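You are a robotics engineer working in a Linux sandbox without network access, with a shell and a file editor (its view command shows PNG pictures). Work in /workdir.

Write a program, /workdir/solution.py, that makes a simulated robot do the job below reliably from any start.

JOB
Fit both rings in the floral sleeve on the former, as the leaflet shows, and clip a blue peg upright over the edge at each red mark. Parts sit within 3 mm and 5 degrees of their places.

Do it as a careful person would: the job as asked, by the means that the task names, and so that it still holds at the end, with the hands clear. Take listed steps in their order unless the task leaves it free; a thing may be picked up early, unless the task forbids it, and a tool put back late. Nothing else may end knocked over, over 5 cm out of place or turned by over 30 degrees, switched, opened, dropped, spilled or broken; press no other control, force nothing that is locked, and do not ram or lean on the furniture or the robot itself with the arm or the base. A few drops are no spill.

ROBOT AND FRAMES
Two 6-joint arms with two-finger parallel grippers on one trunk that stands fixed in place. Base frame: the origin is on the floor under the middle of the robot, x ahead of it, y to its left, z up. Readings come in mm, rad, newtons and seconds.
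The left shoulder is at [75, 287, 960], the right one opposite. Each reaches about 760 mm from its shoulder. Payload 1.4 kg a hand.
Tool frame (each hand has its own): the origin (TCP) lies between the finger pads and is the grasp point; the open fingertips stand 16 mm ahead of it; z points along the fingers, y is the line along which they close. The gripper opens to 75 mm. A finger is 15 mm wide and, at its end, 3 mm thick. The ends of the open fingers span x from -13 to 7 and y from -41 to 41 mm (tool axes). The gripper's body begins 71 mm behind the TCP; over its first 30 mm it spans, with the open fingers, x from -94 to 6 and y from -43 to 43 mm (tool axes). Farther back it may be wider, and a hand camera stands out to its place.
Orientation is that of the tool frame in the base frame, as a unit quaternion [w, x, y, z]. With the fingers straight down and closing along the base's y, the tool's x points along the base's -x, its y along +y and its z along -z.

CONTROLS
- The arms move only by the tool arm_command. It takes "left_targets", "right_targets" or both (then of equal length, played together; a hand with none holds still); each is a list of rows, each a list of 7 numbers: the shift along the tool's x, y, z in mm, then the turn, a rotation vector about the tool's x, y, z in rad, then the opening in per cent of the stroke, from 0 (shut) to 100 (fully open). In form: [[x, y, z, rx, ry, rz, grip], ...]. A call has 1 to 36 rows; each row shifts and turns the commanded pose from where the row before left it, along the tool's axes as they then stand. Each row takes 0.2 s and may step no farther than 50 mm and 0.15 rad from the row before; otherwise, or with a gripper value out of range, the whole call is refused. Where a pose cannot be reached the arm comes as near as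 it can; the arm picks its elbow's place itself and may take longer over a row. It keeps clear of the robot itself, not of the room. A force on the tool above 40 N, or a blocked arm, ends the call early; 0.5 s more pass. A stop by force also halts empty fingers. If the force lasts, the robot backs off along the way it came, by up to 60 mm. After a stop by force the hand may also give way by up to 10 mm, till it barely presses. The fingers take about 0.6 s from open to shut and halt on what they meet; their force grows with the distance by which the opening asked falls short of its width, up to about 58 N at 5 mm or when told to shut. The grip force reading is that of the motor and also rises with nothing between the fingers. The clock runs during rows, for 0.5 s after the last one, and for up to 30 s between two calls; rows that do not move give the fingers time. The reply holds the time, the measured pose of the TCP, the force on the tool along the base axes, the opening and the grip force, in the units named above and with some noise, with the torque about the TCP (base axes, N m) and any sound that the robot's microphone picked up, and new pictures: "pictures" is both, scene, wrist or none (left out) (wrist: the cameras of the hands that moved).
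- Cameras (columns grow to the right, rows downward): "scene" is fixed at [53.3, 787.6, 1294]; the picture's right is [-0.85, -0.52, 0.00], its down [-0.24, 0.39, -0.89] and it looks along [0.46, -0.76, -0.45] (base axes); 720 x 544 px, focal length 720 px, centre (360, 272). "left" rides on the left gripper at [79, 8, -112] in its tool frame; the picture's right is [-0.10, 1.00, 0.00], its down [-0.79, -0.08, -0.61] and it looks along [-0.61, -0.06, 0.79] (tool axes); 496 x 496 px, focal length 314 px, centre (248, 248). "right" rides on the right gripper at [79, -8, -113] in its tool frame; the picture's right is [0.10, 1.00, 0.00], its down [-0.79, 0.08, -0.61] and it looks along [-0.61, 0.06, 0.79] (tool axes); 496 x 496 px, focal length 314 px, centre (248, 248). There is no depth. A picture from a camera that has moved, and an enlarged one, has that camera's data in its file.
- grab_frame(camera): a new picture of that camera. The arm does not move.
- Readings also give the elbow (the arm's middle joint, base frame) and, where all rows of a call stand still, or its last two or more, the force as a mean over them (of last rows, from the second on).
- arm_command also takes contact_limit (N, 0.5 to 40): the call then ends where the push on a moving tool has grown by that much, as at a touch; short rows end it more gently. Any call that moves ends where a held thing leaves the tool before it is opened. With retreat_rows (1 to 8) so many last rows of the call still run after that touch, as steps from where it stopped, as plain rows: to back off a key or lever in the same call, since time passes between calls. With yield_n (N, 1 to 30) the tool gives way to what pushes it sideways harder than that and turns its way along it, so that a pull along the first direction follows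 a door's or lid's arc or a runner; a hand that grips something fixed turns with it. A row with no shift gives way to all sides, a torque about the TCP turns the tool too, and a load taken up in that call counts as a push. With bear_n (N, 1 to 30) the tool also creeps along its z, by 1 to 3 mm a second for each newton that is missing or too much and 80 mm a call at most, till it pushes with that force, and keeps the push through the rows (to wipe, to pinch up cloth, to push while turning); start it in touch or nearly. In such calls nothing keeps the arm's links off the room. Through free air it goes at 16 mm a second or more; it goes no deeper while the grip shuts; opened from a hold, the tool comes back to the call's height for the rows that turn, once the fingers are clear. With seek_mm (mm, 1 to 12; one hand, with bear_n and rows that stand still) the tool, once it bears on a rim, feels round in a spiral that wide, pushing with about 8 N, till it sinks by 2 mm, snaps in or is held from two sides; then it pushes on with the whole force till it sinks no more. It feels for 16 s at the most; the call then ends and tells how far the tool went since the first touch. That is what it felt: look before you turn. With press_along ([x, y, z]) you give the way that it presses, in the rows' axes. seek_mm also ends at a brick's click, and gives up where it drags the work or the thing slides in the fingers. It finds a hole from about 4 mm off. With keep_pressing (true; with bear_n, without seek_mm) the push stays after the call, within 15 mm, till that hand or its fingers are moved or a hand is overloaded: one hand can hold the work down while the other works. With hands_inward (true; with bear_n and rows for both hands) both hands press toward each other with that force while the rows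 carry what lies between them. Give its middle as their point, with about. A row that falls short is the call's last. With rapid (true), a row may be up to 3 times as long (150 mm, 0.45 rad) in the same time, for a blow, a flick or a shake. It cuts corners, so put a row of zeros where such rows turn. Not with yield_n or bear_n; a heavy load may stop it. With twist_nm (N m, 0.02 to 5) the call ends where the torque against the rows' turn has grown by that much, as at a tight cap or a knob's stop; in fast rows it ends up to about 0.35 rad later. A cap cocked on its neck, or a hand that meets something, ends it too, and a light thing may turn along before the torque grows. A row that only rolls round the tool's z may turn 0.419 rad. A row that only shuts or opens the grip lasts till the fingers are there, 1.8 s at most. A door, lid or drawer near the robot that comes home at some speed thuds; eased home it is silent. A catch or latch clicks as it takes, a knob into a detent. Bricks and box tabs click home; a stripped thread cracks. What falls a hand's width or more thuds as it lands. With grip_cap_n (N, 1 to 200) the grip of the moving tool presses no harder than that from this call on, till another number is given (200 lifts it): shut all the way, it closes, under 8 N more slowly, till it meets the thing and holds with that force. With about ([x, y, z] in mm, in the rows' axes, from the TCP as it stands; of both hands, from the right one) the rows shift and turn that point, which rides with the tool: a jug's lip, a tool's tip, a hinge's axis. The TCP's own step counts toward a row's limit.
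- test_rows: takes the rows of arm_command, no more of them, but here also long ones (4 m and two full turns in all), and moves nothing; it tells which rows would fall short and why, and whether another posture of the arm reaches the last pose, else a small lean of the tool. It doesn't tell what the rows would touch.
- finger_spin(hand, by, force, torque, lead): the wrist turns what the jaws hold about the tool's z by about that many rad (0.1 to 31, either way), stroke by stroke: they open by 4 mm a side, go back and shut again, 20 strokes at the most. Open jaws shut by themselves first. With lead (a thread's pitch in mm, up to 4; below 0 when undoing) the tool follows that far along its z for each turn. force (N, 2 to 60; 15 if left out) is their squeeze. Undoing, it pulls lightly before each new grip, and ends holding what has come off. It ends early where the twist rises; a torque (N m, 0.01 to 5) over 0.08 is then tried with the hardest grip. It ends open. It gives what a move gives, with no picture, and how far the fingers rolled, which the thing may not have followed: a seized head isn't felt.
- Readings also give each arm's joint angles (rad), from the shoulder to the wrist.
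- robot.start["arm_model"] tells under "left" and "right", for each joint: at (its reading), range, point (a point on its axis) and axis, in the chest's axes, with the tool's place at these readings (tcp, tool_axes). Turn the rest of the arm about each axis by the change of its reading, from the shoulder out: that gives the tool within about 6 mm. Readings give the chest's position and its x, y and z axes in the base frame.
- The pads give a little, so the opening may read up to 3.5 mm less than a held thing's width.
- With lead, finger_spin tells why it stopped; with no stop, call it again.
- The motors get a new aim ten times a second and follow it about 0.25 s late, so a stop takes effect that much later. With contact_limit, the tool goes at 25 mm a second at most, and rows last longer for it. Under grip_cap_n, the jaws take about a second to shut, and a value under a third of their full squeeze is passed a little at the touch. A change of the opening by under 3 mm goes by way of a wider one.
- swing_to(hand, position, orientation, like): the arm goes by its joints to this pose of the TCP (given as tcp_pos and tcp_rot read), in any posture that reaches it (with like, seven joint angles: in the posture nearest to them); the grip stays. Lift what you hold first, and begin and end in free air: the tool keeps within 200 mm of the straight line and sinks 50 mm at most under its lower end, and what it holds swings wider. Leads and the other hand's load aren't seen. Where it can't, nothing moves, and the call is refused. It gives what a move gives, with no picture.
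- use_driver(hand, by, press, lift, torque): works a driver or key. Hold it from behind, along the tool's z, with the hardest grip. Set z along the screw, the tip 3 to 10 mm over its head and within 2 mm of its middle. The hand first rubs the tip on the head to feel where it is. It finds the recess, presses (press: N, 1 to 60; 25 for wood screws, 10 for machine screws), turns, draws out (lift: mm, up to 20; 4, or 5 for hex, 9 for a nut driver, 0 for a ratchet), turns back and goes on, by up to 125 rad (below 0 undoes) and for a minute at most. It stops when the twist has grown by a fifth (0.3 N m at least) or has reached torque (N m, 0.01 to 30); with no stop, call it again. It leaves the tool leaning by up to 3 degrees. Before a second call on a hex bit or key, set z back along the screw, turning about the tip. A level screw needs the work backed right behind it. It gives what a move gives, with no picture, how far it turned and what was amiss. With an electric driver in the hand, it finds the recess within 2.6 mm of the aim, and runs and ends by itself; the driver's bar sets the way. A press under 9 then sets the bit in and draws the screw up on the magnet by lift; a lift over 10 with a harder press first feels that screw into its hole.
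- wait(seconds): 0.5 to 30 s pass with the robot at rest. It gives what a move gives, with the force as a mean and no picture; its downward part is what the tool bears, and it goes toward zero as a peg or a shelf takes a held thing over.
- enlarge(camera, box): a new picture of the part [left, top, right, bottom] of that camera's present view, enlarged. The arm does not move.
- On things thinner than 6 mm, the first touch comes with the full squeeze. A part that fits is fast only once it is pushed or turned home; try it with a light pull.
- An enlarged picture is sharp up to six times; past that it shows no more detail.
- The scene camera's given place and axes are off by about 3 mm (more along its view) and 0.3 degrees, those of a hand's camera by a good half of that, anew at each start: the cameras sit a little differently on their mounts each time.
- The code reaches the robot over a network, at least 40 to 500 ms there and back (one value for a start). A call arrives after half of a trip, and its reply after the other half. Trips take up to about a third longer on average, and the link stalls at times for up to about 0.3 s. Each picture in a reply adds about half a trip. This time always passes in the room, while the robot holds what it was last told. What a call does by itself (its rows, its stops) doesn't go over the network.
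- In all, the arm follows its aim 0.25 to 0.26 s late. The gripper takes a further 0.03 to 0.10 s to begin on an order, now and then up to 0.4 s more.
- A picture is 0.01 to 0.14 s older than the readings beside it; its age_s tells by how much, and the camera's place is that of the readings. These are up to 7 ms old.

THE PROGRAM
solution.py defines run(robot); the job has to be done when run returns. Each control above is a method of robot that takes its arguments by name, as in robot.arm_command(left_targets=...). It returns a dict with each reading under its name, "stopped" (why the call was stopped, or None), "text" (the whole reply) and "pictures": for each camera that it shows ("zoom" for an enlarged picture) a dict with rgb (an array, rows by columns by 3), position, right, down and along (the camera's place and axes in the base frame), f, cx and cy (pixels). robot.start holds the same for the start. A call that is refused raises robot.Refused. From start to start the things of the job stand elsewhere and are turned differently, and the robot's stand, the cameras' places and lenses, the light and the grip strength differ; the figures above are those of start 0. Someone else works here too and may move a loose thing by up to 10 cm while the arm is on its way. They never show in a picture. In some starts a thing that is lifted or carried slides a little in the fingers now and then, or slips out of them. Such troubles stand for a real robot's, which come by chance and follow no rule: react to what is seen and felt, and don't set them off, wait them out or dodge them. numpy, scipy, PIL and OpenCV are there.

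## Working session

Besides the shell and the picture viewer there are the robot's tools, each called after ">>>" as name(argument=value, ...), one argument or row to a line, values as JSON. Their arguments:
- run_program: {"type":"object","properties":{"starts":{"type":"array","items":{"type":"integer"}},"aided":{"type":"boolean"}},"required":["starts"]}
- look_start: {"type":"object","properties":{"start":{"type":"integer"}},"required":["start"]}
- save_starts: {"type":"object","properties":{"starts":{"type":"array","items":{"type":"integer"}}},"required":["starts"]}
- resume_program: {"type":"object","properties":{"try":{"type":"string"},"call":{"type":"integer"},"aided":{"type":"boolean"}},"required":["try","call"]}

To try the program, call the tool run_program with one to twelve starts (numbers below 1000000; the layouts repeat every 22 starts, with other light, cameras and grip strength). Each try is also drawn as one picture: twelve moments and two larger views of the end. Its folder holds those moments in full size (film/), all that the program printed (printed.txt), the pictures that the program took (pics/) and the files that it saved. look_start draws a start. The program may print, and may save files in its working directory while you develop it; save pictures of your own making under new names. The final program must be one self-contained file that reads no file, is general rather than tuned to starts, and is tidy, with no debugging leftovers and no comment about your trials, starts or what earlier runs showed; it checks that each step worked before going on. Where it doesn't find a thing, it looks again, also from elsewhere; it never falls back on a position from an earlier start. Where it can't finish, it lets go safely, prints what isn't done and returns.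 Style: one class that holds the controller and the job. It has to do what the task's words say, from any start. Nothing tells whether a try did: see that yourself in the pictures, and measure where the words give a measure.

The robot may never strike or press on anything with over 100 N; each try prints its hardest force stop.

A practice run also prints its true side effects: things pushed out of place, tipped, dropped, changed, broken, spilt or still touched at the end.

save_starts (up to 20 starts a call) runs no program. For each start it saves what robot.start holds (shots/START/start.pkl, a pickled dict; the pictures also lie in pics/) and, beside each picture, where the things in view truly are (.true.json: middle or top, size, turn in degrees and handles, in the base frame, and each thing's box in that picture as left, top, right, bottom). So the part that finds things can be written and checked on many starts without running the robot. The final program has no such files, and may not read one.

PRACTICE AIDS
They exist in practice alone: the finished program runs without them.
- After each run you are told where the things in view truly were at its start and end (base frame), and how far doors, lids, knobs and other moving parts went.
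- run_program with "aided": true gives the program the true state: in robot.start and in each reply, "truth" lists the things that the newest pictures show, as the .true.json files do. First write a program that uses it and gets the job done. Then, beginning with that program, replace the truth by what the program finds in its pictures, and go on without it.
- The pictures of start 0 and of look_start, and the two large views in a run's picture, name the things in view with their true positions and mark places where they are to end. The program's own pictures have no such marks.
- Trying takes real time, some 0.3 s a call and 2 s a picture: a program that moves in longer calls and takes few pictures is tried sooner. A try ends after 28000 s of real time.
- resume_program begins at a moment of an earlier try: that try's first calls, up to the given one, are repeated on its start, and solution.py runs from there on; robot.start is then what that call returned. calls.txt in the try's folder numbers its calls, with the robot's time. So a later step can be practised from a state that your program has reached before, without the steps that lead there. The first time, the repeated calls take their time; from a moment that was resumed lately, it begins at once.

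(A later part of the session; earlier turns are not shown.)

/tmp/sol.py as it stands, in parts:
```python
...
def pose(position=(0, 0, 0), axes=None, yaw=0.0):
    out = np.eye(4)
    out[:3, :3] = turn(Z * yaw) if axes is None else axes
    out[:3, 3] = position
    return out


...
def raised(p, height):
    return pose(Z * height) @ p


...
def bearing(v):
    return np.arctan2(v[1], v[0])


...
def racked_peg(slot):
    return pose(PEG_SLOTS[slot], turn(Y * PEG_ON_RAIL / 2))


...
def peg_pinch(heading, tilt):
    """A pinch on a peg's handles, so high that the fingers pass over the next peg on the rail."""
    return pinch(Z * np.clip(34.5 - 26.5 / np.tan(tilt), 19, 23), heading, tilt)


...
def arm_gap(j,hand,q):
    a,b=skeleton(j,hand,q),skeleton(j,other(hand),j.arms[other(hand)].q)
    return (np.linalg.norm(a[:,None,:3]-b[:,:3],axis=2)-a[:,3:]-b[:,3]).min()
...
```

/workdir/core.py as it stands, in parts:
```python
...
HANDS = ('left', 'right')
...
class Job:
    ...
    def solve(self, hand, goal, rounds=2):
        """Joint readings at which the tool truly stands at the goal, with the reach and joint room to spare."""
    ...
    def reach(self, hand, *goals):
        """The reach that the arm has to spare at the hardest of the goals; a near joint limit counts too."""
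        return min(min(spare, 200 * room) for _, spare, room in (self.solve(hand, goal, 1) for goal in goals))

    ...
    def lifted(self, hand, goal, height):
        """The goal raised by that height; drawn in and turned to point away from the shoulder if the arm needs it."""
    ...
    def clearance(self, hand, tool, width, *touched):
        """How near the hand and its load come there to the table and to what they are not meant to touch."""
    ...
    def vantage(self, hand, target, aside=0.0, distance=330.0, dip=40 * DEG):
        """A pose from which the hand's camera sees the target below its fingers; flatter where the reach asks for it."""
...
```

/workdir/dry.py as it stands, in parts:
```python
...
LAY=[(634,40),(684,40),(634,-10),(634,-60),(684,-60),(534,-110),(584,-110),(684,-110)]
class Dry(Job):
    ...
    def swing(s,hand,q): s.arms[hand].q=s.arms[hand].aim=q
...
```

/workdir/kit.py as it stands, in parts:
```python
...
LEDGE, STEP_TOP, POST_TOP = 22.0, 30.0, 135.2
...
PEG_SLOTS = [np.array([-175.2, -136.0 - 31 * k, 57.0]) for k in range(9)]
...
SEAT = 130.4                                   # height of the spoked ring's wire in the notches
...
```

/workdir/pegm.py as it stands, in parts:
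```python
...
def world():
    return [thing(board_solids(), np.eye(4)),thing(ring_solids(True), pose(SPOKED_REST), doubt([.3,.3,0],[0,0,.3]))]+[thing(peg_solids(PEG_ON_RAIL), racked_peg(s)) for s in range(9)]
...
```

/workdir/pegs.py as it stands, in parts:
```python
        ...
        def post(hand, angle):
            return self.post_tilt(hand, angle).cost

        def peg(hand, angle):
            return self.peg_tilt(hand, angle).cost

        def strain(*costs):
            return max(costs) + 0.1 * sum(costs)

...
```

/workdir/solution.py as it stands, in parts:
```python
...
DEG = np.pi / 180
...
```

```bash
cd /workdir && cat pegs.py dev.py m1.py build.py dry.py replay.py
```

```text
    # ------------------------------------------------------------ turning the former

    def stand_by(self, hand):
        """Puts a hand where it is out of the other's way and its camera sees the top of the former."""
        goal = self.vantage(hand, Z * 110, (-25 if hand == 'left' else 25) * DEG, 440, 33 * DEG)
        if np.linalg.norm(goal[:3, 3] - self.tool(hand)[:3, 3]) > 40:
            self.travel(hand, goal)

    def post_tilt(self, hand, *angles):
        return self.best_tilt(hand, lambda tilt: [raised(post_pinch(a, tilt), 10) for a in angles], 42, 70)

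    def turn_former(self, hand, post, goal):
        """Turns the former by one of its posts, till that post stands at the goal's bearing."""
        self.stand_by(other(hand))
        for _ in range(3):
            begin = yaw_of(self.world['former'].pose) + post * 120 * DEG
            angle = wrap(goal - begin)
            if abs(angle) < 5 * DEG:
                return
            tilt = self.post_tilt(hand, begin, goal).tilt
            self.debug('turn', hand, post, begin / DEG, goal / DEG, tilt / DEG)

            def grasp(turned=0.0):
                return self.world['former'].pose @ post_pinch(post * 120 * DEG + turned, tilt)

            self.arms[hand].grip = 100 * 28 / STROKE
            self.travel(hand, self.lifted(hand, grasp(), 26))
            self.look(hand)
            axes = turn(Z * begin)
            self.settle(hand, raised(grasp(), 20), spread([2.5, 2, 4], 1.2), CORNER, axes)
            self.rise(hand, grasp()[2, 3] - self.tool(hand)[2, 3] + 1, pace=6)
            self.settle(hand, raised(grasp(), 0.5), spread([2.5, 2, 1.5], 1.2), CORNER, axes, tries=2)
            self.set_grip(hand, 0)
            self.debug('grip', self.width(hand))
            gripped = abs(self.width(hand) - POST_WIDTH) < 2.5
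            if gripped:
                arc = np.linspace(0, angle + 2.5 * DEG * np.sign(angle), int(abs(angle) / (4 * DEG)) + 2)
                self.go(hand, *[raised(grasp(turned), -3) for turned in arc[1:]])
            self.set_grip(hand, 28)
            self.rise(hand, 30)
            self.find_turn(other(hand), angle * gripped)
        raise Trouble('the former does not turn')

    def find_turn(self, hand, expected):
        """Measures how far the former has turned, and checks that all on it has come along."""
        before = {name: self.world[name] for name in ('former', 'sleeve', 'spoked')}

        def suppose(angle, unsure):
            motion = about(before['former'].pose[:3, 3], Z * angle)
            for name, item in before.items():
                self.world[name] = moved(item, motion @ item.pose, doubt([1.2, 1.2, 0], [0, 0, unsure * (name != 'sleeve')]))

        view, best = self.snap(hand, Z * 100, 260), None
        for angle in np.linspace(expected, 0, int(abs(expected) / (12 * DEG)) + 2):
            suppose(angle, 3.5)
            trial = self.match(hand, view, self.camera(hand), {name: self.world[name] for name in ('board', *before)})
            self.debug_look(hand, view, trial)
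            if best is None or trial.score > best.score:
                best = trial
            if found(trial.things['former'], 0.8) and found(trial.things['spoked'], 0.8):
                break
        suppose(wrap(yaw_of(best.things['former'].pose) - yaw_of(before['former'].pose)), 1.5)
        self.look(hand, view=view)
        self.debug('turned', 'former', self.world['former'].pose[:3, 3], yaw_of(self.world['former'].pose) / DEG, yaw_of(self.world['spoked'].pose) / DEG)
        self.on_former('spoked', SEAT)
        self.on_former('sleeve', LEDGE)

    # ------------------------------------------------------------ the pegs

    def peg_place(self, mark):
        """The pose of a peg whose jaws close evenly on the ring and the sleeve at that mark."""
        ring, sleeve = self.world['spoked'].pose, self.world['sleeve'].pose
        angle = yaw_of(ring) + MARKS[mark]
        rim = apply(sleeve, SLEEVE * spoke(angle - yaw_of(sleeve)) + Z * SLEEVE_HEIGHT)
        wall = min((rim - ring[:3, 3]) @ spoke(angle), SLEEVE)
        pivot = ring[:3, 3] * [1, 1, 0] + ((wall + RING - WIRE) / 2 + 2.1) * spoke(angle) + Z * (RIM + PEG_RISE)
        return pose(pivot, turn(Z * angle) @ turn(Y * PEG_ON_RAIL / 2))

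    def peg_tilt(self, hand, angle):
        """The tilt with which that hand best clips a peg on at that bearing."""
        place = pose(SLEEVE * spoke(angle) + Z * (RIM + PEG_RISE + 22), turn(Z * angle) @ turn(Y * PEG_ON_RAIL / 2))
        rack = [racked_peg(2) @ pose(yaw=10 * DEG)] if hand == 'left' else []
        return self.best_tilt(hand, lambda tilt: [p @ peg_pinch(-np.pi / 2, tilt) for p in [place] + rack], 36, 72)

    def grab_peg(self, hand, peg, hold):
        """Comes down on a standing peg and pinches its handles, which opens its jaws."""
        arm = self.arms[hand]
        arm.grip = 100 * 32 / STROKE
        grasp = self.world[peg].pose @ hold
        hover = next((z for z in (22, 34, 46) if self.clearance(hand, raised(grasp, z), 32, peg) > 10), 58)
        self.travel(hand, self.lifted(hand, grasp, hover))
        self.look(hand)
        if not found(self.world[peg], 0.45, 15):
            raise Trouble('a peg is not in its place')
        rest = self.world[peg].pose
        self.go(hand, raised(rest @ hold, 14), rest @ hold, pace=12)
        self.settle(hand, rest @ hold, spread([2, 1.5, 1.3], 1.5), CORNER, rest[:3, :3])
        self.set_grip(hand, 0)
        self.debug('grip', self.width(hand), self.readings[hand + '_finger_force'])
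        if not 3 < self.width(hand) < 10:
            self.set_grip(hand, 32)
            self.rise(hand, 25)
            raise Trouble('the fingers missed a peg')
        held = inv(self.tool(hand)) @ self.world.pop(peg).pose
        held = about(CORNER, np.cross(held[:3, 0], Y * np.sign(held[1, 0]))) @ held
        held[1, 3] = 0
        arm.held, arm.load = peg, thing(peg_solids(PEG_OPEN), held, slack=doubt(0.2, 0.2))
        self.unsure_hold(hand, 1.2, 2.0)

    def release_peg(self, hand):
        peg = self.arms[hand].held
        self.let_go(hand, 28)
        self.world[peg] = thing(peg_solids(PEG_ON_RAIL), self.world[peg].pose, doubt(1.2, 2.5), doubt(0.2, 0.3))
        self.rise(hand, 24)

    def rail_hold(self, hand, peg, place, tilt):
        """A pinch at that tilt on the peg, were it standing at that place on the rail, or None."""
        for askew, spare, room in ((5, 20, 8), (10, 8, 1)):
            hold = peg_pinch((askew - 90) * DEG, tilt)
            if self.reach(hand, place @ hold, raised(place @ hold, 26)) > spare and self.clearance(hand, place @ hold, 32, peg) > room:
                return hold

    def slide_peg(self, hand, peg, tilt):
        """Slides a peg along the rail to where the fingers can take it at that tilt."""
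        start = self.world[peg].pose
        places = (pose([PEG_SLOTS[0][0], y, PEG_SLOTS[0][2]], racked_peg(0)[:3, :3])
                  for y in np.arange(RAIL_END, start[1, 3], 15.0)[::-1])
        places = [place for place in places if self.rail_hold(hand, peg, place, tilt) is not None][:3]
        if not places:
            raise Trouble('a peg cannot be taken from the rail')
        holds = [peg_pinch(heading * DEG, lean * DEG) for heading in (-85, 85) for lean in (40, 30, 20, 10)]
        hold = max(holds, key=lambda h: min(30, self.reach(hand, raised(start @ h, 22), places[-1] @ h)))
        self.debug('slide', peg, start[1, 3], places[-1][1, 3], bearing(hold[:3, 2]) / DEG, np.arccos(-hold[2, 2]) / DEG)
        self.grab_peg(hand, peg, hold)
        goal = pose(places[-1][:3, 3] - self.carried(hand).pose[:3, 3]) @ self.tool(hand)
        self.go(hand, goal, pace=20)
        self.settle(hand, goal, spread([2, 4, 2], 2), CORNER, tries=2)
        self.release_peg(hand)

    def fetch_peg(self, hand, tilt):
        """Takes a peg off the rail: the left hand from the left end of the row, the right from the right end."""
        peg = (max if hand == 'left' else min)(self.racked, key=lambda name: self.world[name].pose[1, 3])
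        if self.rail_hold(hand, peg, self.world[peg].pose, tilt) is None:
            self.slide_peg(hand, peg, tilt)
        hold = self.rail_hold(hand, peg, self.world[peg].pose, tilt)
        if hold is None:
            raise Trouble('a peg cannot be taken from the rail')
        self.debug('fetch', hand, peg, tilt / DEG, bearing(hold[:3, 2]) / DEG)
        self.grab_peg(hand, peg, hold)
        self.racked.remove(peg)
        self.rise(hand, 26)

    def peg_error(self, mark, place):
        """How a peg's pose differs from its place: outward, along the edge and up, then its turns about these."""
        return offset(inv(self.peg_place(mark)) @ place, np.eye(4))

    def watch_peg(self, hand, mark, own=True):
        self.watch(hand, self.peg_place(mark)[:3, 3] * [0.5, 0.5, 0.9], 200, own)

    def lower_peg(self, hand, mark):
        """Lines the held peg's open jaws up over the edge at a mark, and lowers them astride it."""
        arm = self.arms[hand]

        def stage(height):
            return raised(self.peg_place(mark), height) @ inv(arm.load.pose)

        self.travel(hand, self.lifted(hand, stage(0), 34))
        self.unsure_hold(hand, 1.2, 2.0)
        self.watch_peg(hand, mark)
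        self.go(hand, stage(21), pace=8)
        within = spread([0.9, 1.3, 3], [1.5, 1.5, 2.5])
        for _ in range(4):
            self.settle(hand, stage(21), 0.8 * within, apply(arm.load.pose, -Z * 30), self.peg_place(mark)[:3, :3])
            self.watch_peg(hand, mark)
            error = self.peg_error(mark, raised(self.carried(hand).pose, -21))
            self.debug('peg error', error[:3], error[3:] / DEG)
            error[:3] += np.cross(error[3:], -Z * 30)
            if (np.abs(error) < 1.3 * within).all():
                break
        self.rise(hand, stage(0)[2, 3] - self.tool(hand)[2, 3], pace=5)

    def seat_peg(self, hand, mark):
        """Brings the held peg, astride the edge, to its place and lets it bite."""
        arm = self.arms[hand]
        for _ in range(2):
            self.watch_peg(hand, mark, own=False)
            error = self.peg_error(mark, self.carried(hand).pose)
            self.debug('peg seat', error[:3], error[3:] / DEG)
            within = spread([1.6, 1.1, 1.0], [2, 2, 3])
            if (np.abs(error) < within).all():
                break
            place = self.peg_place(mark)
            self.settle(hand, place @ inv(arm.load.pose), 0.8 * within, arm.load.pose[:3, 3], place[:3, :3], tries=2)
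        self.release_peg(hand)

    def clip_peg(self, hand, mark):
        """Clips a peg from the rail over the edge at a mark, and sets it right where it is not."""
        tilt = self.peg_tilt(hand, yaw_of(self.peg_place(mark))).tilt
        self.stand_by(other(hand))
        self.fetch_peg(hand, tilt)
        peg = self.arms[hand].held
        self.lower_peg(hand, mark)
        for attempt in range(3):
            self.seat_peg(hand, mark)
            self.look(hand)
            self.look(other(hand), self.peg_place(mark)[:3, 3] * [0.5, 0.5, 0.9], 200)
            error = self.peg_error(mark, self.world[peg].pose)
            self.debug('peg placed', mark, error[:3], error[3:] / DEG, self.world[peg].share)
            self.on_former('spoked', SEAT)
            self.on_former('sleeve', LEDGE)
            if (np.abs(error) < spread([2.5, 1.8, 1.8], [3, 3.5, 5])).all() or attempt == 2:
                break
            self.grab_peg(hand, peg, peg_pinch(-np.pi / 2, tilt))
        ring = self.world['spoked']
        self.clipped[mark] = inv(ring.pose) @ self.world.pop(peg).pose
        self.world['spoked'] = thing(ring.solids + peg_solids(PEG_ON_RAIL, self.clipped[mark]), ring.pose, ring.doubt, ring.slack)

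    def plan_pegs(self):
        """The bearings at which the right and the left hand stop turning each post, and the hand for the peg before it."""
        def post(hand, angle):
            return self.post_tilt(hand, angle).cost

        def peg(hand, angle):
            return self.peg_tilt(hand, angle).cost

        def strain(*costs):
            return max(costs) + 0.1 * sum(costs)

        last = min(np.array([120, 125, 130, 115]) * DEG, key=lambda a: strain(
            post('left', a), post('right', a + 120 * DEG), peg('right', a + 20 * DEG), min(peg(h, a - 20 * DEG) for h in HANDS)))
        half = min(np.arange(160, 201, 10) * DEG, key=lambda a: strain(post('left', a), post('right', a), peg('right', a - 60 * DEG)))
        return half, last, min(HANDS, key=lambda hand: peg(hand, last - 20 * DEG))

    def peg_steps(self):
        """The steps that bring each mark within reach and clip a peg on it; the former ends as it stood."""
        half, last, hand = self.plan_pegs()
        self.debug('plan', half / DEG, last / DEG, hand)
        first = round(wrap(240 * DEG - yaw_of(self.world['former'].pose)) / (120 * DEG))
        for post in range(first, first + 3):
            yield self.turn_former, 'right', post, half
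            yield self.clip_peg, 'right', (3 * post - 2) % 9
            yield self.turn_former, 'left', post, last
            yield self.clip_peg, hand, (3 * post - 1) % 9
            yield self.clip_peg, 'right', 3 * post % 9
import pickle, base64, zlib, time as _time, traceback
from PIL import Image as _Image
np.set_printoptions(precision=2, suppress=True, linewidth=220)
_n=[0]
_log=open('log.txt','w',buffering=1)
def _debug(self,*a):
    print(f'[{self.robot.count} t{self.readings.get("time_s",0):.0f}]',*[round(float(x),2) if isinstance(x,(float,np.floating)) else x for x in a],file=_log)
Job.debug=_debug
_last=[None,None]
def _debug_look(self, hand, view, result, load=None):
    if load is None or _last[0] is not view:
        _n[0]+=1; _last[0]=view; _last[1]=view.rgb.copy()
    im=_last[1]
    if result.edges is not None:
        for p,h in zip(result.edges.pixel.round().astype(int),result.edges.hit): im[p[1],p[0]]=((0,255,0) if load is None else (255,255,0)) if h else (255,0,255)
    _Image.fromarray(im[::-1,::-1]).save(f'L{_n[0]:03d}_{hand[0]}.jpg',quality=90,subsampling=0)
    items=result.things.items() if isinstance(result.things,dict) else zip(self.world,result.things)
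    e=offset(result.camera.pose@inv(self.arms[hand].mount),self.tool(hand)) if load is None else offset(result.things['load'].pose,load.pose)
    self.debug(f'  L{_n[0]}{hand[0]} sc{result.score:.2f} {e[:3].round(1)}{(e[3:]/DEG).round(1)}',' '.join(f'{k}:{t.seen}/{t.share:.2f}' for k,t in items if t.seen and (isinstance(k,str) or t.doubt.any())))
Job.debug_look=_debug_look
Job.verbose=False
def _debug_settle(self,hand,error,change,done):
    if self.verbose: self.debug('    s',error.round(1),(change*1000).round(1),(done*1000).round(1))
Job.debug_settle=_debug_settle
Job.debug_settled=lambda self,hand,n,e: self.debug('   settled',n,e[:3].round(1),(e[3:]/DEG).round(1))
def skeleton(j,hand,q):
    ch=j.arms[hand].chain; m=np.eye(4); pts=[]
    for p,ax,an in zip(ch.points,ch.axes,q-ch.at):
        pts.append(apply(m,p)); m=m@about(p,ax*an)
    T=j.truly(hand,j.posture(hand,q)); pts=apply(inv(j.board),pts)
    wrist=apply(T,ch.wrist)
    sp=[(p,45) for p in np.linspace(pts[2],pts[3],8)]+[(p,50) for p in np.linspace(pts[3],wrist,3)]+[(p,45) for p in np.linspace(wrist,apply(T,[-44,0,-110]),4)]
    sp+=[(apply(T,c),r) for c,r in (((-44,0,-86),62),((-22,0,-40),45),((0,0,0),24),((86,0,-122),22))]
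    return np.array([np.r_[p,r] for p,r in sp])
def arm_gap(j,hand,q):
    a,b=skeleton(j,hand,q),skeleton(j,other(hand),j.arms[other(hand)].q)
    return (np.linalg.norm(a[:,None,:3]-b[:,:3],axis=2)-a[:,3:]-b[:,3]).min()
Job.checks=False
def _debug_go(self,hand,qs):
    if not self.checks or len(qs)<2: return
    ch=self.arms[hand].chain
    p=np.array([inverse(ch,forward(ch,q)[0])[1:] for q in qs]).min(0)
    who=' '.join(f.name for f in traceback.extract_stack()[-5:-2])
    if p[0]<3 or p[1]<0.02: self.debug('UNREACH',hand,p.round(2),who)
    if self.world and self.arms[hand].sightings:
        c=[self.clearance(hand,self.truly(hand,self.posture(hand,q)),max(self.width(hand),self.arms[hand].grip*0.75)) for q in qs]
        if min(c)<10: self.debug('NEAR',hand,np.round(c).astype(int).tolist(),who)
        g=min(arm_gap(self,hand,q) for q in qs)
        if g<45: self.debug('ARMS',hand,round(g),who)
Job.debug_go=_debug_go
_sends=open('sends.txt','w',buffering=1)
def _debug_send(self,hand,n):
    a=self.arms[hand]; print(self.robot.count,int(hand=='right'),n,self.readings['time_s'],*a.aim.round(5),*a.q.round(5),*self.readings[hand+'_contact_force'],*self.readings[hand+'_ft_torque'],file=_sends)
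Job.debug_send=_debug_send
class Counted:
    def __init__(s,robot,count=0): s._r=robot; s.count=count; s.start=robot.start; s.Refused=robot.Refused; s.truth={}
    def __getattr__(s,n):
        f=getattr(s._r,n)
        def g(*a,**k):
            s.count+=1
            return f(*a,**k)
        return g
def save(j,tag):
    d=dict(vars(j)); r=d.pop('robot'); d['readings']={k:v for k,v in d['readings'].items() if k not in('pictures','truth')}
    for a in j.arms.values(): a.lens=Rec(f=a.lens.f,centre=a.lens.centre,size=a.lens.size); a.bodies={}
    open(f'state_{r.count}_{tag}.pkl','wb').write(pickle.dumps((r.count,d))); j.debug('=== saved',tag)
def restore(robot,blob):
    count,d=pickle.loads(zlib.decompress(base64.b64decode(blob)))
    j=Job.__new__(Job); vars(j).update(d); j.robot=Counted(robot,count)
    return j
def begin(robot):
    return restore(robot,STATE) if STATE else Job(Counted(robot))
def run(robot):
    j=begin(robot)
    for step in ('survey','fit_plain_ring','fit_sleeve','fit_spoked_ring'):
        getattr(j,step)(); save(j,step)
import sys,re,base64,zlib
# usage: build.py main.py [state.pkl|-] [out]
files=['vis.py','arm.py','kit.py','core.py','job.py','pegs.py','dev.py',sys.argv[1]]
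parts=[open(f).read() for f in files]
out=parts[0]
for f,p in zip(files[1:],parts[1:]):
    p=re.sub(r'^from (vis|arm|kit|core|job) import \*\n','',p,flags=re.M)
    out+=p if f in('job.py','pegs.py') else '\n\n'+p.lstrip('\n')
out+='\nSTATE=%r\n'%(base64.b64encode(zlib.compress(open(sys.argv[2],'rb').read())).decode() if len(sys.argv)>2 and sys.argv[2]!='-' else '')
open(sys.argv[3] if len(sys.argv)>3 else 'solution.py','w').write(out)
from replay import *
S=load_solution(); from sol import *
import pickle
LAY=[(634,40),(684,40),(634,-10),(634,-60),(684,-60),(534,-110),(584,-110),(684,-110)]
class Dry(Job):
    checks=True
    def __init__(s,lay,err=(0,0,0)):
        st=pickle.load(open('/workdir/shots/4/start.pkl','rb'))
        Job.__init__(s,Rec(start=st,count=0)); s.board=pose([lay[0]+err[0],lay[1]+err[1],752+err[2]]); s.t=0; s.looks=0; s.next_width=6
        s.furnish(); s.world['sleeve']=thing(sleeve_solids(),pose([0,190,0]))
        for h in HANDS:
            s.learn(h,s.tool(h),np.zeros(3),doubt(1,1))
    def debug(s,*a): print(f'[{s.t:.0f}]',*[round(float(x),1) if isinstance(x,(float,np.floating)) else x for x in a])
    def debug_settled(s,*a): pass
    def led(s,hand,w): return np.array(w)
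    def play(s,hand,aims):
        a=s.arms[hand]; n=0
        for q in aims:
            e=offset(forward(a.chain,q)[0],forward(a.chain,a.q)[0]); n+=max(1,np.ceil(np.linalg.norm(e[3:])/0.148)); a.q=a.aim=q
        s.t+=0.2*n+0.9; s.robot.count+=1
        s.readings[hand+'_grip_width']=a.grip*.75 or s.grabbed(hand)
    def grabbed(s,hand):
        a=s.arms[hand]
        if a.held is not None: return s.width(hand)
        c=apply(s.tool(hand),CORNER)
        if np.hypot(*c[:2])<50: return 17.4
        d={n:gap(thing([block(c,(1,1,1))],np.eye(4)),i) for n,i in s.world.items() if isinstance(n,int)}
        if d and min(d.values())<6: return 6.0
        return 38.6 if hand=='right' else (1.8 if c[2]<50 else 0.6)
    def swing(s,hand,q): s.arms[hand].q=s.arms[hand].aim=q
    def look(s,hand,*a,**k):
        s.looks+=1; s.t+=1.2
        for i in list(s.world.values())+[x.load for x in s.arms.values() if x.load]: i.seen,i.share=300,1.0
        return Rec(good=True)
    def find_turn(s,hand,e):
        for n in('former','sleeve','spoked'): s.world[n]=moved(s.world[n],pose(yaw=e)@s.world[n].pose)
    def on_former(s,*a): return 0,0,0
if __name__=='__main__':
  for lay in [LAY[int(k)] for k in sys.argv[1]]:
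    print('=========',lay); j=Dry(lay); t0=time.process_time()
    j.world['sleeve'].pose=pose(Z*LEDGE); j.world['spoked'].pose=pose(Z*SEAT); del j.world['plain']
    j.swing('left',j.solve('left',j.vantage('left',Z*RIM,-8*DEG,400,36*DEG))[0]); j.swing('right',j.solve('right',pinch(Z*170,30*DEG,50*DEG))[0])
    try:
        for step,*args in j.peg_steps(): step(*args)
    except Trouble as e: print('TROUBLE',e)
    print('time',j.t,'looks',j.looks,'calls',j.robot.count,'cpu',time.process_time()-t0)
import sys,pickle,subprocess,os,time
import numpy as np
def load_solution():
    open('/tmp/empty.py','w').write('')
    subprocess.run(['python3','build.py','/tmp/empty.py','-','/tmp/sol.py'],check=True)
    os.makedirs('/tmp/rp',exist_ok=True); cwd=os.getcwd(); os.chdir('/tmp/rp')
    sys.path.insert(0,'/tmp'); import sol
    return sol
from lib import load
def revive(S,path,start):
    count,d=pickle.load(open('/workdir/'+path,'rb'))
    j=S.Job.__new__(S.Job); vars(j).update(d); j.robot=S.Rec(count=count)
    st=pickle.load(open(f'/workdir/shots/{start}/start.pkl','rb'))
    for h,a in j.arms.items():
        a.rows=[]; a.mount0=S.inv(S.forward(a.chain,a.chain.at)[0])@S.make_view(st['pictures'][h]).pose
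    return j
def view_of(S,j,hand,path):
    v=S.make_view(load('/workdir/'+path)); a=j.arms[hand]
    a.q=S.inverse(a.chain,v.pose@S.inv(a.mount0))[0]
    return v
```

View /workdir/start0/pics/000_scene.png

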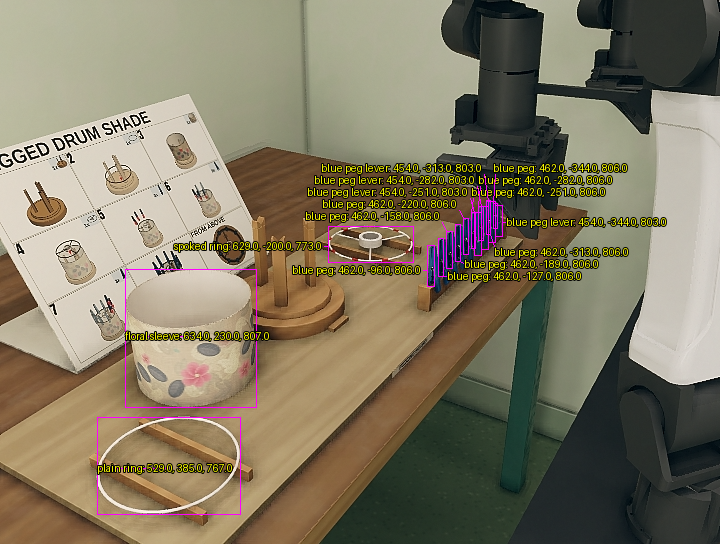

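```bash
cd /workdir && python3 - <<'E'
s=open('pegs.py').read()
s=s.replace("""        last = min(np.array([120, 125, 130, 115]) * DEG, key=lambda a: strain(
            post('left', a), post('right', a + 120 * DEG), peg('right', a + 20 * DEG), min(peg(h, a - 20 * DEG) for h in HANDS)))
""","""        last = min(np.array([120, 125]) * DEG, key=lambda a: 8 * (a > 121 * DEG) + strain(
            post('left', a), post('right', a + 120 * DEG), peg('right', a + 20 * DEG), min(peg(h, a - 20 * DEG) for h in HANDS)))
""")
open('pegs.py','w').write(s)
E
(OMP_NUM_THREADS=1 python3 dry.py 0123 > /tmp/d1.txt 2>&1 &) ; sleep 3; OMP_NUM_THREADS=1 timeout 550 python3 dry.py 4567 > /tmp/d2.txt 2>&1; sleep 20; cat /tmp/d1.txt /tmp/d2.txt | grep -v "peg error\|peg seat\|peg placed\|grip\|NEAR.*turn_former" | cut -c1-170 | awk '/=====/{n=0} {n++; if(n<34 || /time|TROUBLE|UNREACH|slide/) print}'
```

```text
========= (634, 40)
[0] plan 200.0 120.0 left
[2] turn right -1 -120.0 200.0 50.0
[15] fetch right 8 54.0 -80.0
[21] NEAR right [10, 7] fetch_peg grab_peg go
[24] NEAR right [1, 4, 11] clip_peg fetch_peg rise
[38] NEAR right [4, 2, 1, 1, 1] clip_peg lower_peg rise
[42] NEAR right [9, 9, 9] seat_peg release_peg rise
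[49] turn left -1 -160.0 120.0 52.0
[66] fetch left 0 44.0 -85.0
[66] ARMS left 11 fetch_peg grab_peg travel
[73] NEAR left [1, 4, 11] clip_peg fetch_peg rise
[75] ARMS left 8 clip_peg lower_peg travel
[85] NEAR left [4, 2, 1, 1, 1] clip_peg lower_peg rise
[90] NEAR left [9, 9, 9] seat_peg release_peg rise
[97] fetch right 7 54.0 -80.0
[105] NEAR right [10, 7] fetch_peg grab_peg go
[108] NEAR right [1, 4, 11] clip_peg fetch_peg rise
[121] NEAR right [4, 2, 2, 1, 1] clip_peg lower_peg rise
[126] NEAR right [9, 9, 9] seat_peg release_peg rise
[129] turn right 0 -120.0 200.0 50.0
[142] fetch right 6 54.0 -80.0
[148] NEAR right [10, 7] fetch_peg grab_peg go
[151] NEAR right [1, 4, 11] clip_peg fetch_peg rise
[164] NEAR right [4, 2, 2, 1, 1] clip_peg lower_peg rise
[169] NEAR right [9, 9, 9] seat_peg release_peg rise
[176] turn left 0 -160.0 120.0 52.0
[193] fetch left 1 44.0 -85.0
[193] ARMS left -7 fetch_peg grab_peg travel
[197] ARMS left 42 fetch_peg grab_peg go
[200] NEAR left [1, 4, 11] clip_peg fetch_peg rise
[200] ARMS left 32 clip_peg fetch_peg rise
[201] ARMS left -4 clip_peg lower_peg travel
[269] slide 4 -260.0 -310.0 -85.0 30.0
[277] NEAR right [1, 1] fetch_peg slide_peg go
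[280] NEAR right [9, 9, 9] slide_peg release_peg rise
[361] slide 3 -229.0 -310.0 -85.0 20.0
[372] NEAR right [1, 1] fetch_peg slide_peg go
[375] NEAR right [9, 9, 9] slide_peg release_peg rise
time 404.59999999999974 looks 80 calls 142 cpu 28.61236473
========= (684, 40)
[0] plan 200.0 120.0 left
[2] turn right -1 -120.0 200.0 64.0
[15] fetch right 8 62.0 -80.0
[22] NEAR right [10, 7] fetch_peg grab_peg go
[25] NEAR right [1, 4, 11] clip_peg fetch_peg rise
[39] NEAR right [4, 2, 1, 1, 1] clip_peg lower_peg rise
[43] NEAR right [9, 9, 9] seat_peg release_peg rise
[50] turn left -1 -160.0 120.0 64.0
[67] fetch left 0 56.0 -85.0
[67] ARMS left 32 fetch_peg grab_peg travel
[74] NEAR left [1, 4, 11] clip_peg fetch_peg rise
[76] ARMS left 28 clip_peg lower_peg travel
[86] NEAR left [4, 2, 1, 1, 1] clip_peg lower_peg rise
[91] NEAR left [9, 9, 9] seat_peg release_peg rise
[98] fetch right 7 62.0 -80.0
[106] NEAR right [10, 7] fetch_peg grab_peg go
[108] NEAR right [1, 4, 11] clip_peg fetch_peg rise
[122] NEAR right [4, 2, 2, 1, 1] clip_peg lower_peg rise
[126] NEAR right [9, 9, 9] seat_peg release_peg rise
[130] turn right 0 -120.0 200.0 64.0
[143] slide 6 -322.0 -355.0 -85.0 30.0
[154] NEAR right [9, 9, 9] slide_peg release_peg rise
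[156] fetch right 6 62.0 -85.0
[162] NEAR right [1, 4, 11] clip_peg fetch_peg rise
[176] NEAR right [4, 2, 2, 1, 1] clip_peg lower_peg rise
[180] NEAR right [9, 9, 9] seat_peg release_peg rise
[187] turn left 0 -160.0 120.0 64.0
[204] fetch left 1 56.0 -85.0
[204] ARMS left 11 fetch_peg grab_peg travel
[211] NEAR left [1, 4, 11] clip_peg fetch_peg rise
[213] ARMS left -1 clip_peg lower_peg travel
[224] NEAR left [4, 2, 1, 1, 1] clip_peg lower_peg rise
[235] slide 5 -291.0 -355.0 -85.0 20.0
[246] NEAR right [1, 1] fetch_peg slide_peg go
[249] NEAR right [9, 9, 9] slide_peg release_peg rise
[292] slide 4 -260.0 -355.0 -85.0 10.0
[301] NEAR right [1, 1, 1] fetch_peg slide_peg go
[304] NEAR right [9, 9, 9] slide_peg release_peg rise
[386] slide 3 -229.0 -355.0 85.0 40.0
[393] NEAR right [1, 1, 1, 1] fetch_peg slide_peg go
[397] NEAR right [9, 9, 9] slide_peg release_peg rise
TROUBLE a peg cannot be taken from the rail
time 398.0999999999998 looks 74 calls 145 cpu 28.585888596000004
========= (634, -10)
[0] plan 190.0 120.0 left
[2] turn right -1 -120.0 190.0 46.0
[15] fetch right 8 50.0 -80.0
[22] NEAR right [10, 7] fetch_peg grab_peg go
[24] NEAR right [1, 4, 11] clip_peg fetch_peg rise
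[38] NEAR right [4, 2, 1, 1, 1] clip_peg lower_peg rise
[43] NEAR right [9, 9, 9] seat_peg release_peg rise
[50] turn left -1 -170.0 120.0 52.0
[66] fetch left 0 54.0 -85.0
[66] ARMS left 19 fetch_peg grab_peg travel
[73] NEAR left [1, 4, 11] clip_peg fetch_peg rise
[75] ARMS left 2 clip_peg lower_peg travel
[85] NEAR left [4, 2, 1, 1, 1] clip_peg lower_peg rise
[89] NEAR left [9, 9, 9] seat_peg release_peg rise
[97] fetch right 7 48.0 -80.0
[104] NEAR right [10, 8] fetch_peg grab_peg go
[107] NEAR right [1, 4, 11] clip_peg fetch_peg rise
[121] NEAR right [4, 2, 2, 1, 1] clip_peg lower_peg rise
[125] NEAR right [9, 9, 9] seat_peg release_peg rise
[129] turn right 0 -120.0 190.0 46.0
[142] fetch right 6 50.0 -80.0
[149] NEAR right [10, 7] fetch_peg grab_peg go
[151] NEAR right [1, 4, 11] clip_peg fetch_peg rise
[165] NEAR right [4, 2, 2, 1, 1] clip_peg lower_peg rise
[169] NEAR right [9, 9, 9] seat_peg release_peg rise
[176] turn left 0 -170.0 120.0 52.0
[192] fetch left 1 54.0 -85.0
[192] ARMS left -10 fetch_peg grab_peg travel
[199] NEAR left [1, 4, 11] clip_peg fetch_peg rise
[199] ARMS left 41 clip_peg fetch_peg rise
[201] ARMS left -13 clip_peg lower_peg travel
[212] NEAR left [4, 2, 1, 1, 1] clip_peg lower_peg rise
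time 382.19999999999965 looks 78 calls 130 cpu 27.089113325999996
========= (634, -60)
[0] plan 170.0 120.0 right
[2] turn right -1 -120.0 170.0 44.0
[16] fetch right 8 52.0 -80.0
[23] NEAR right [10, 7] fetch_peg grab_peg go
[25] NEAR right [1, 4, 11] clip_peg fetch_peg rise
[39] NEAR right [4, 2, 1, 1, 1] clip_peg lower_peg rise
[43] NEAR right [9, 9, 9] seat_peg release_peg rise
[51] turn left -1 -190.0 120.0 52.0
[69] fetch right 7 56.0 -80.0
[77] NEAR right [10, 7] fetch_peg grab_peg go
[79] NEAR right [1, 4, 11] clip_peg fetch_peg rise
[81] ARMS right 39 clip_peg lower_peg travel
[93] NEAR right [4, 2, 1, 1, 1] clip_peg lower_peg rise
[93] ARMS right 42 clip_peg lower_peg rise
[97] NEAR right [9, 9, 9] seat_peg release_peg rise
[97] ARMS right 42 seat_peg release_peg rise
[101] fetch right 6 42.0 -85.0
[101] ARMS right 38 fetch_peg grab_peg travel
[110] NEAR right [1, 4, 11] clip_peg fetch_peg rise
[124] NEAR right [4, 2, 2, 1, 1] clip_peg lower_peg rise
[128] NEAR right [9, 9, 9] seat_peg release_peg rise
[132] turn right 0 -120.0 170.0 44.0
[146] fetch right 5 52.0 -80.0
[152] NEAR right [10, 7] fetch_peg grab_peg go
[155] NEAR right [1, 4, 11] clip_peg fetch_peg rise
[168] NEAR right [4, 2, 2, 1, 1] clip_peg lower_peg rise
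[172] NEAR right [9, 9, 9] seat_peg release_peg rise
[180] turn left 0 170.0 120.0 52.0
[198] fetch right 4 56.0 -85.0
[206] NEAR right [11, 10] fetch_peg grab_peg go
[209] NEAR right [1, 4, 11] clip_peg fetch_peg rise
[210] ARMS right 39 clip_peg lower_peg travel
[325] slide 1 -167.0 -220.0 -85.0 30.0
[336] NEAR right [1, 1] fetch_peg slide_peg go
[339] NEAR right [9, 9, 9] slide_peg release_peg rise
time 396.99999999999966 looks 79 calls 136 cpu 28.019004767
========= (684, -60)
[0] plan 170.0 125.0 right
[2] turn right -1 -120.0 170.0 58.0
[2] UNREACH right [1.94 0.38] <module> turn_former travel
[16] fetch right 8 60.0 -80.0
[23] NEAR right [10, 7] fetch_peg grab_peg go
[25] NEAR right [1, 4, 11] clip_peg fetch_peg rise
[39] NEAR right [4, 2, 1, 1, 1] clip_peg lower_peg rise
[43] NEAR right [9, 9, 9] seat_peg release_peg rise
[51] turn left -1 -190.0 125.0 64.0
[69] fetch right 7 62.0 -80.0
[77] NEAR right [10, 7] fetch_peg grab_peg go
[79] NEAR right [1, 4, 11] clip_peg fetch_peg rise
[93] NEAR right [4, 2, 1, 1, 1] clip_peg lower_peg rise
[97] NEAR right [9, 9, 9] seat_peg release_peg rise
[101] fetch right 6 52.0 -80.0
[108] NEAR right [10, 7] fetch_peg grab_peg go
[110] NEAR right [1, 4, 11] clip_peg fetch_peg rise
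[124] NEAR right [4, 2, 2, 1, 1] clip_peg lower_peg rise
[128] NEAR right [9, 9, 9] seat_peg release_peg rise
[132] turn right 0 -115.0 170.0 64.0
[147] fetch right 5 60.0 -80.0
[152] NEAR right [10, 7] fetch_peg grab_peg go
[155] NEAR right [1, 4, 11] clip_peg fetch_peg rise
[168] NEAR right [4, 2, 2, 1, 1] clip_peg lower_peg rise
[172] NEAR right [9, 9, 9] seat_peg release_peg rise
[180] turn left 0 170.0 125.0 64.0
[198] fetch right 4 62.0 -80.0
[206] NEAR right [10, 7] fetch_peg grab_peg go
[209] NEAR right [1, 4, 11] clip_peg fetch_peg rise
[222] NEAR right [4, 2, 1, 1, 1] clip_peg lower_peg rise
[226] NEAR right [9, 9, 9] seat_peg release_peg rise
[230] fetch right 3 52.0 -80.0
[275] slide 2 -198.0 -250.0 -85.0 20.0
[284] NEAR right [1, 1] fetch_peg slide_peg go
[287] NEAR right [9, 9, 9] slide_peg release_peg rise
[337] slide 1 -167.0 -265.0 -85.0 10.0
[348] NEAR right [1, 1, 1] fetch_peg slide_peg go
[351] NEAR right [9, 9, 9] slide_peg release_peg rise
[381] slide 0 -136.0 -235.0 85.0 40.0
[389] NEAR right [1, 1, 1] fetch_peg slide_peg go
[392] NEAR right [9, 9, 9] slide_peg release_peg rise
time 426.79999999999967 looks 81 calls 148 cpu 32.731339173
========= (534, -110)
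[0] plan 160.0 120.0 right
[2] turn right -1 -120.0 160.0 42.0
[17] fetch right 8 36.0 -85.0
[26] NEAR right [1, 4, 11] clip_peg fetch_peg rise
[28] ARMS right 43 clip_peg lower_peg travel
[40] NEAR right [4, 2, 1, 1, 1] clip_peg lower_peg rise
[44] NEAR right [9, 9, 9] seat_peg release_peg rise
[44] ARMS right 45 seat_peg release_peg rise
[48] ARMS right 43 turn_former stand_by travel
[52] turn left -1 -200.0 120.0 42.0
[69] fetch right 7 36.0 -85.0
[78] NEAR right [1, 4, 11] clip_peg fetch_peg rise
[79] ARMS right 43 clip_peg lower_peg travel
[91] NEAR right [4, 2, 1, 1, 1] clip_peg lower_peg rise
[95] NEAR right [9, 9, 9] seat_peg release_peg rise
[95] ARMS right 45 seat_peg release_peg rise
[99] fetch right 6 36.0 -85.0
[99] ARMS right 43 fetch_peg grab_peg travel
[109] NEAR right [1, 4, 11] clip_peg fetch_peg rise
[122] NEAR right [4, 2, 2, 1, 1] clip_peg lower_peg rise
[127] NEAR right [9, 9, 9] seat_peg release_peg rise
[130] turn right 0 -120.0 160.0 42.0
[146] fetch right 5 36.0 -85.0
[154] NEAR right [1, 4, 11] clip_peg fetch_peg rise
[155] ARMS right 43 clip_peg lower_peg travel
[167] NEAR right [4, 2, 2, 1, 1] clip_peg lower_peg rise
[171] NEAR right [9, 9, 9] seat_peg release_peg rise
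[171] ARMS right 45 seat_peg release_peg rise
[175] ARMS right 43 turn_former stand_by travel
[179] turn left 0 160.0 120.0 42.0
[196] fetch right 4 36.0 -85.0
[208] NEAR right [1, 4, 11] clip_peg fetch_peg rise
time 385.7999999999996 looks 78 calls 130 cpu 26.856361099000004
========= (584, -110)
[0] plan 160.0 120.0 right
[2] turn right -1 -120.0 160.0 42.0
[17] fetch right 8 42.0 -85.0
[26] NEAR right [1, 4, 11] clip_peg fetch_peg rise
[28] ARMS right 40 clip_peg lower_peg travel
[40] NEAR right [4, 2, 1, 1, 1] clip_peg lower_peg rise
[44] NEAR right [9, 9, 9] seat_peg release_peg rise
[44] ARMS right 43 seat_peg release_peg rise
[48] ARMS right 40 turn_former stand_by travel
[52] turn left -1 -200.0 120.0 46.0
[69] fetch right 7 42.0 -85.0
[77] NEAR right [1, 4, 11] clip_peg fetch_peg rise
[79] ARMS right 40 clip_peg lower_peg travel
[91] NEAR right [4, 2, 1, 1, 1] clip_peg lower_peg rise
[95] NEAR right [9, 9, 9] seat_peg release_peg rise
[95] ARMS right 43 seat_peg release_peg rise
[99] fetch right 6 36.0 -85.0
[99] ARMS right 40 fetch_peg grab_peg travel
[108] NEAR right [1, 4, 11] clip_peg fetch_peg rise
[122] NEAR right [4, 2, 2, 1, 1] clip_peg lower_peg rise
[126] NEAR right [9, 9, 9] seat_peg release_peg rise
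[130] turn right 0 -120.0 160.0 42.0
[145] fetch right 5 42.0 -85.0
[153] NEAR right [1, 4, 11] clip_peg fetch_peg rise
[155] ARMS right 40 clip_peg lower_peg travel
[166] NEAR right [4, 2, 2, 1, 1] clip_peg lower_peg rise
[171] NEAR right [9, 9, 9] seat_peg release_peg rise
[171] ARMS right 43 seat_peg release_peg rise
[175] ARMS right 40 turn_former stand_by travel
[178] turn left 0 160.0 120.0 46.0
[196] fetch right 4 42.0 -85.0
[207] NEAR right [1, 4, 11] clip_peg fetch_peg rise
time 384.5999999999996 looks 78 calls 130 cpu 25.971328795000005
========= (684, -110)
[0] plan 160.0 125.0 right
[2] turn right -1 -120.0 160.0 58.0
[17] fetch right 8 60.0 -80.0
[23] NEAR right [10, 7] fetch_peg grab_peg go
[26] NEAR right [1, 4, 11] clip_peg fetch_peg rise
[40] NEAR right [4, 2, 1, 1, 1] clip_peg lower_peg rise
[44] NEAR right [9, 9, 9] seat_peg release_peg rise
[51] turn left -1 -200.0 125.0 70.0
[69] fetch right 7 58.0 -80.0
[75] NEAR right [10, 7] fetch_peg grab_peg go
[77] NEAR right [1, 4, 11] clip_peg fetch_peg rise
[91] NEAR right [4, 2, 1, 1, 1] clip_peg lower_peg rise
[95] NEAR right [9, 9, 9] seat_peg release_peg rise
[99] fetch right 6 48.0 -80.0
[106] NEAR right [10, 8] fetch_peg grab_peg go
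[109] NEAR right [1, 4, 11] clip_peg fetch_peg rise
[122] NEAR right [4, 2, 2, 1, 1] clip_peg lower_peg rise
[126] NEAR right [9, 9, 9] seat_peg release_peg rise
[130] turn right 0 -115.0 160.0 64.0
[146] fetch right 5 60.0 -80.0
[151] NEAR right [10, 7] fetch_peg grab_peg go
[154] NEAR right [1, 4, 11] clip_peg fetch_peg rise
[167] NEAR right [4, 2, 2, 1, 1] clip_peg lower_peg rise
[171] NEAR right [9, 9, 9] seat_peg release_peg rise
[179] turn left 0 160.0 125.0 70.0
[197] fetch right 4 58.0 -85.0
[205] NEAR right [11, 9] fetch_peg grab_peg go
[208] NEAR right [1, 4, 11] clip_peg fetch_peg rise
[221] NEAR right [4, 2, 1, 1, 1] clip_peg lower_peg rise
[225] NEAR right [9, 9, 9] seat_peg release_peg rise
[229] fetch right 3 48.0 -85.0
[238] NEAR right [1, 4, 11] clip_peg fetch_peg rise
time 386.1999999999996 looks 78 calls 130 cpu 28.013555674999992
```

```bash
cd /workdir && cat > /tmp/a.py <<'E'
import sys; sys.path.insert(0,'/workdir')
from dry import *
j=Dry(LAY[1]); j.world['sleeve'].pose=pose(Z*LEDGE); j.world['spoked'].pose=pose(Z*SEAT); del j.world['plain']
for k in range(9):
    if k!=3: del j.world[k]
for y in range(-140,-401,-20):
    p=pose([PEG_SLOTS[0][0],y,57],racked_peg(0)[:3,:3]); j.world[3].pose=p
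    print(y,[int(j.reach('right',p@peg_pinch(h*DEG,t*DEG),raised(p@peg_pinch(h*DEG,t*DEG),22))) for h,t in ((-80,62),(-85,40),(-85,30),(-85,20),(-85,10),(85,10),(85,20),(85,30),(85,40),(85,50))],
      [round(j.clearance('right',p@peg_pinch(h*DEG,62*DEG),32,3),1) for h in (-85,-80)])
E
OMP_NUM_THREADS=1 python3 /tmp/a.py; grep -h "ARMS" /tmp/d1.txt /tmp/d2.txt | sort -k4 -n | awk '{print $3,$4,$5,$6,$7}' | head -20;  grep -h "UNREACH" /tmp/d1.txt /tmp/d2.txt
```

```text
-140 [-133, -88, -70, -56, -26, -16, 18, 37, 56, 74] [30.0, 30.0]
-160 [-129, -86, -68, -55, -5, 5, 23, 41, 58, 74] [30.0, 30.0]
-180 [-124, -83, -66, -29, 6, 12, 28, 44, 60, 73] [30.0, 30.0]
-200 [-119, -79, -64, -10, 15, 17, 33, 47, 60, 71] [30.0, 30.0]
-220 [-113, -76, -26, 2, 22, 23, 36, 49, 60, 69] [np.float64(24.2), np.float64(23.8)]
-240 [-106, -44, -9, 12, 27, 27, 39, 49, 58, 65] [np.float64(18.1), np.float64(18.8)]
-260 [-75, -21, 4, 21, 32, 31, 41, 49, 56, 61] [np.float64(15.6), np.float64(16.4)]
-280 [-41, -4, 15, 28, 35, 34, 42, 49, 53, 55] [np.float64(12.9), np.float64(17.0)]
-300 [-16, 10, 25, 34, 37, 36, 42, 47, 50, 49] [np.float64(18.4), np.float64(21.1)]
-320 [6, 23, 34, 38, 38, 37, 42, 45, 45, 35] [np.float64(19.1), np.float64(24.1)]
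-340 [28, 35, 41, 41, 38, 38, 41, 41, 34, 19] [np.float64(18.4), np.float64(23.8)]
-360 [50, 45, 44, 42, 37, 38, 38, 34, 22, 3] [np.float64(19.0), np.float64(24.2)]
-380 [66, 50, 47, 42, 36, 37, 34, 25, 9, -14] [np.float64(18.4), np.float64(23.7)]
-400 [75, 53, 49, 42, 34, 35, 28, 15, -4, -35] [np.float64(18.9), np.float64(24.3)]
left -37 fetch_peg grab_peg travel
left -27 clip_peg lower_peg travel
left -27 fetch_peg grab_peg travel
left -27 fetch_peg grab_peg travel
left -16 clip_peg lower_peg travel
left -15 clip_peg lower_peg travel
left -13 clip_peg lower_peg travel
left -10 fetch_peg grab_peg travel
left -7 fetch_peg grab_peg travel
left -4 clip_peg lower_peg travel
left -1 clip_peg lower_peg travel
left 2 clip_peg lower_peg travel
left 8 clip_peg lower_peg travel
left 11 fetch_peg grab_peg travel
left 11 fetch_peg grab_peg travel
left 19 fetch_peg grab_peg travel
left 21 clip_peg fetch_peg rise
left 28 clip_peg fetch_peg rise
left 28 clip_peg lower_peg travel
left 30 fetch_peg grab_peg go
[2] UNREACH right [1.94 0.38] <module> turn_former travel
```

```bash
cd /workdir && cat > /tmp/a.py <<'E'
import sys; sys.path.insert(0,'/workdir')
from dry import *
for L in (0,1,2):
  j=Dry(LAY[L]); j.world['sleeve'].pose=pose(Z*LEDGE); j.world['spoked'].pose=pose(Z*SEAT); del j.world['plain']
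  for aside,dist,dip in ((25,440,33),(35,500,33),(45,500,33),(45,540,30),(35,540,36),(55,520,30),(25,540,40)):
    g=j.vantage('right',Z*110,aside*DEG,dist,dip*DEG); j.swing('right',j.solve('right',g)[0])
    gaps=[arm_gap(j,'left',j.solve('left',j.lifted('left',racked_peg(k)@peg_pinch(-85*DEG,54*DEG),h))[0]) for k in (0,2) for h in (0,120,160)]
    print(LAY[L],aside,dist,dip,g[:3,3].round(),round(bearing(g[:3,2])/DEG),round(j.reach('right',g)),np.round(gaps))
E
OMP_NUM_THREADS=1 python3 /tmp/a.py
```

```text
(634, 40) 25 440 33 [-140. -192.  309.] 56 37 [ 87.  23.  11.  57. -30. -26.]
(634, 40) 35 500 33 [-154. -275.  332.] 62 27 [161. 108.  97. 117.  49.  53.]
(634, 40) 45 500 33 [-160. -317.  314.] 64 33 [185. 145. 139. 134.  86.  93.]
(634, 40) 45 540 30 [-199. -361.  308.] 62 33 [222. 192. 186. 168. 131. 138.]
(634, 40) 35 540 36 [-215. -316.  346.] 57 37 [205. 156. 146. 159.  97.  98.]
(634, 40) 55 520 30 [-192. -371.  285.] 64 40 [222. 198. 193. 165. 136. 146.]
(634, 40) 25 540 40 [-230. -268.  375.] 51 33 [191. 123. 111. 154.  71.  63.]
(684, 40) 25 440 33 [-159. -193.  306.] 52 25 [ 84.  32.  26.  52.  -8. -13.]
(684, 40) 35 500 33 [-179. -275.  327.] 58 27 [158. 117. 110. 113.  69.  65.]
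(684, 40) 45 500 33 [-171. -311.  314.] 62 24 [180. 149. 146. 129. 101. 101.]
(684, 40) 45 540 30 [-212. -353.  308.] 60 46 [217. 193. 191. 164. 143. 144.]
(684, 40) 35 540 36 [-226. -308.  346.] 55 43 [201. 157. 149. 156. 106. 102.]
(684, 40) 55 520 30 [-182. -362.  293.] 64 24 [217. 199. 197. 161. 149. 151.]
(684, 40) 25 540 40 [-239. -260.  375.] 49 31 [188. 123. 112. 153.  75.  65.]
(634, -10) 25 440 33 [-153. -182.  309.] 52 53 [ 80.  12.  17.  52. -28. -20.]
(634, -10) 35 500 33 [-172. -264.  332.] 58 30 [152.  98. 100. 110.  50.  57.]
(634, -10) 45 500 33 [-181. -305.  314.] 61 31 [175. 135. 142. 125.  86.  97.]
(634, -10) 45 540 30 [-223. -347.  308.] 58 22 [213. 182. 187. 160. 131. 141.]
(634, -10) 35 540 36 [-235. -301.  346.] 53 30 [197. 146. 146. 153.  96. 100.]
(634, -10) 55 520 30 [-217. -358.  285.] 60 28 [212. 187. 195. 157. 136. 149.]
(634, -10) 25 540 40 [-247. -252.  375.] 47 30 [185. 115. 110. 152.  70.  64.]
```

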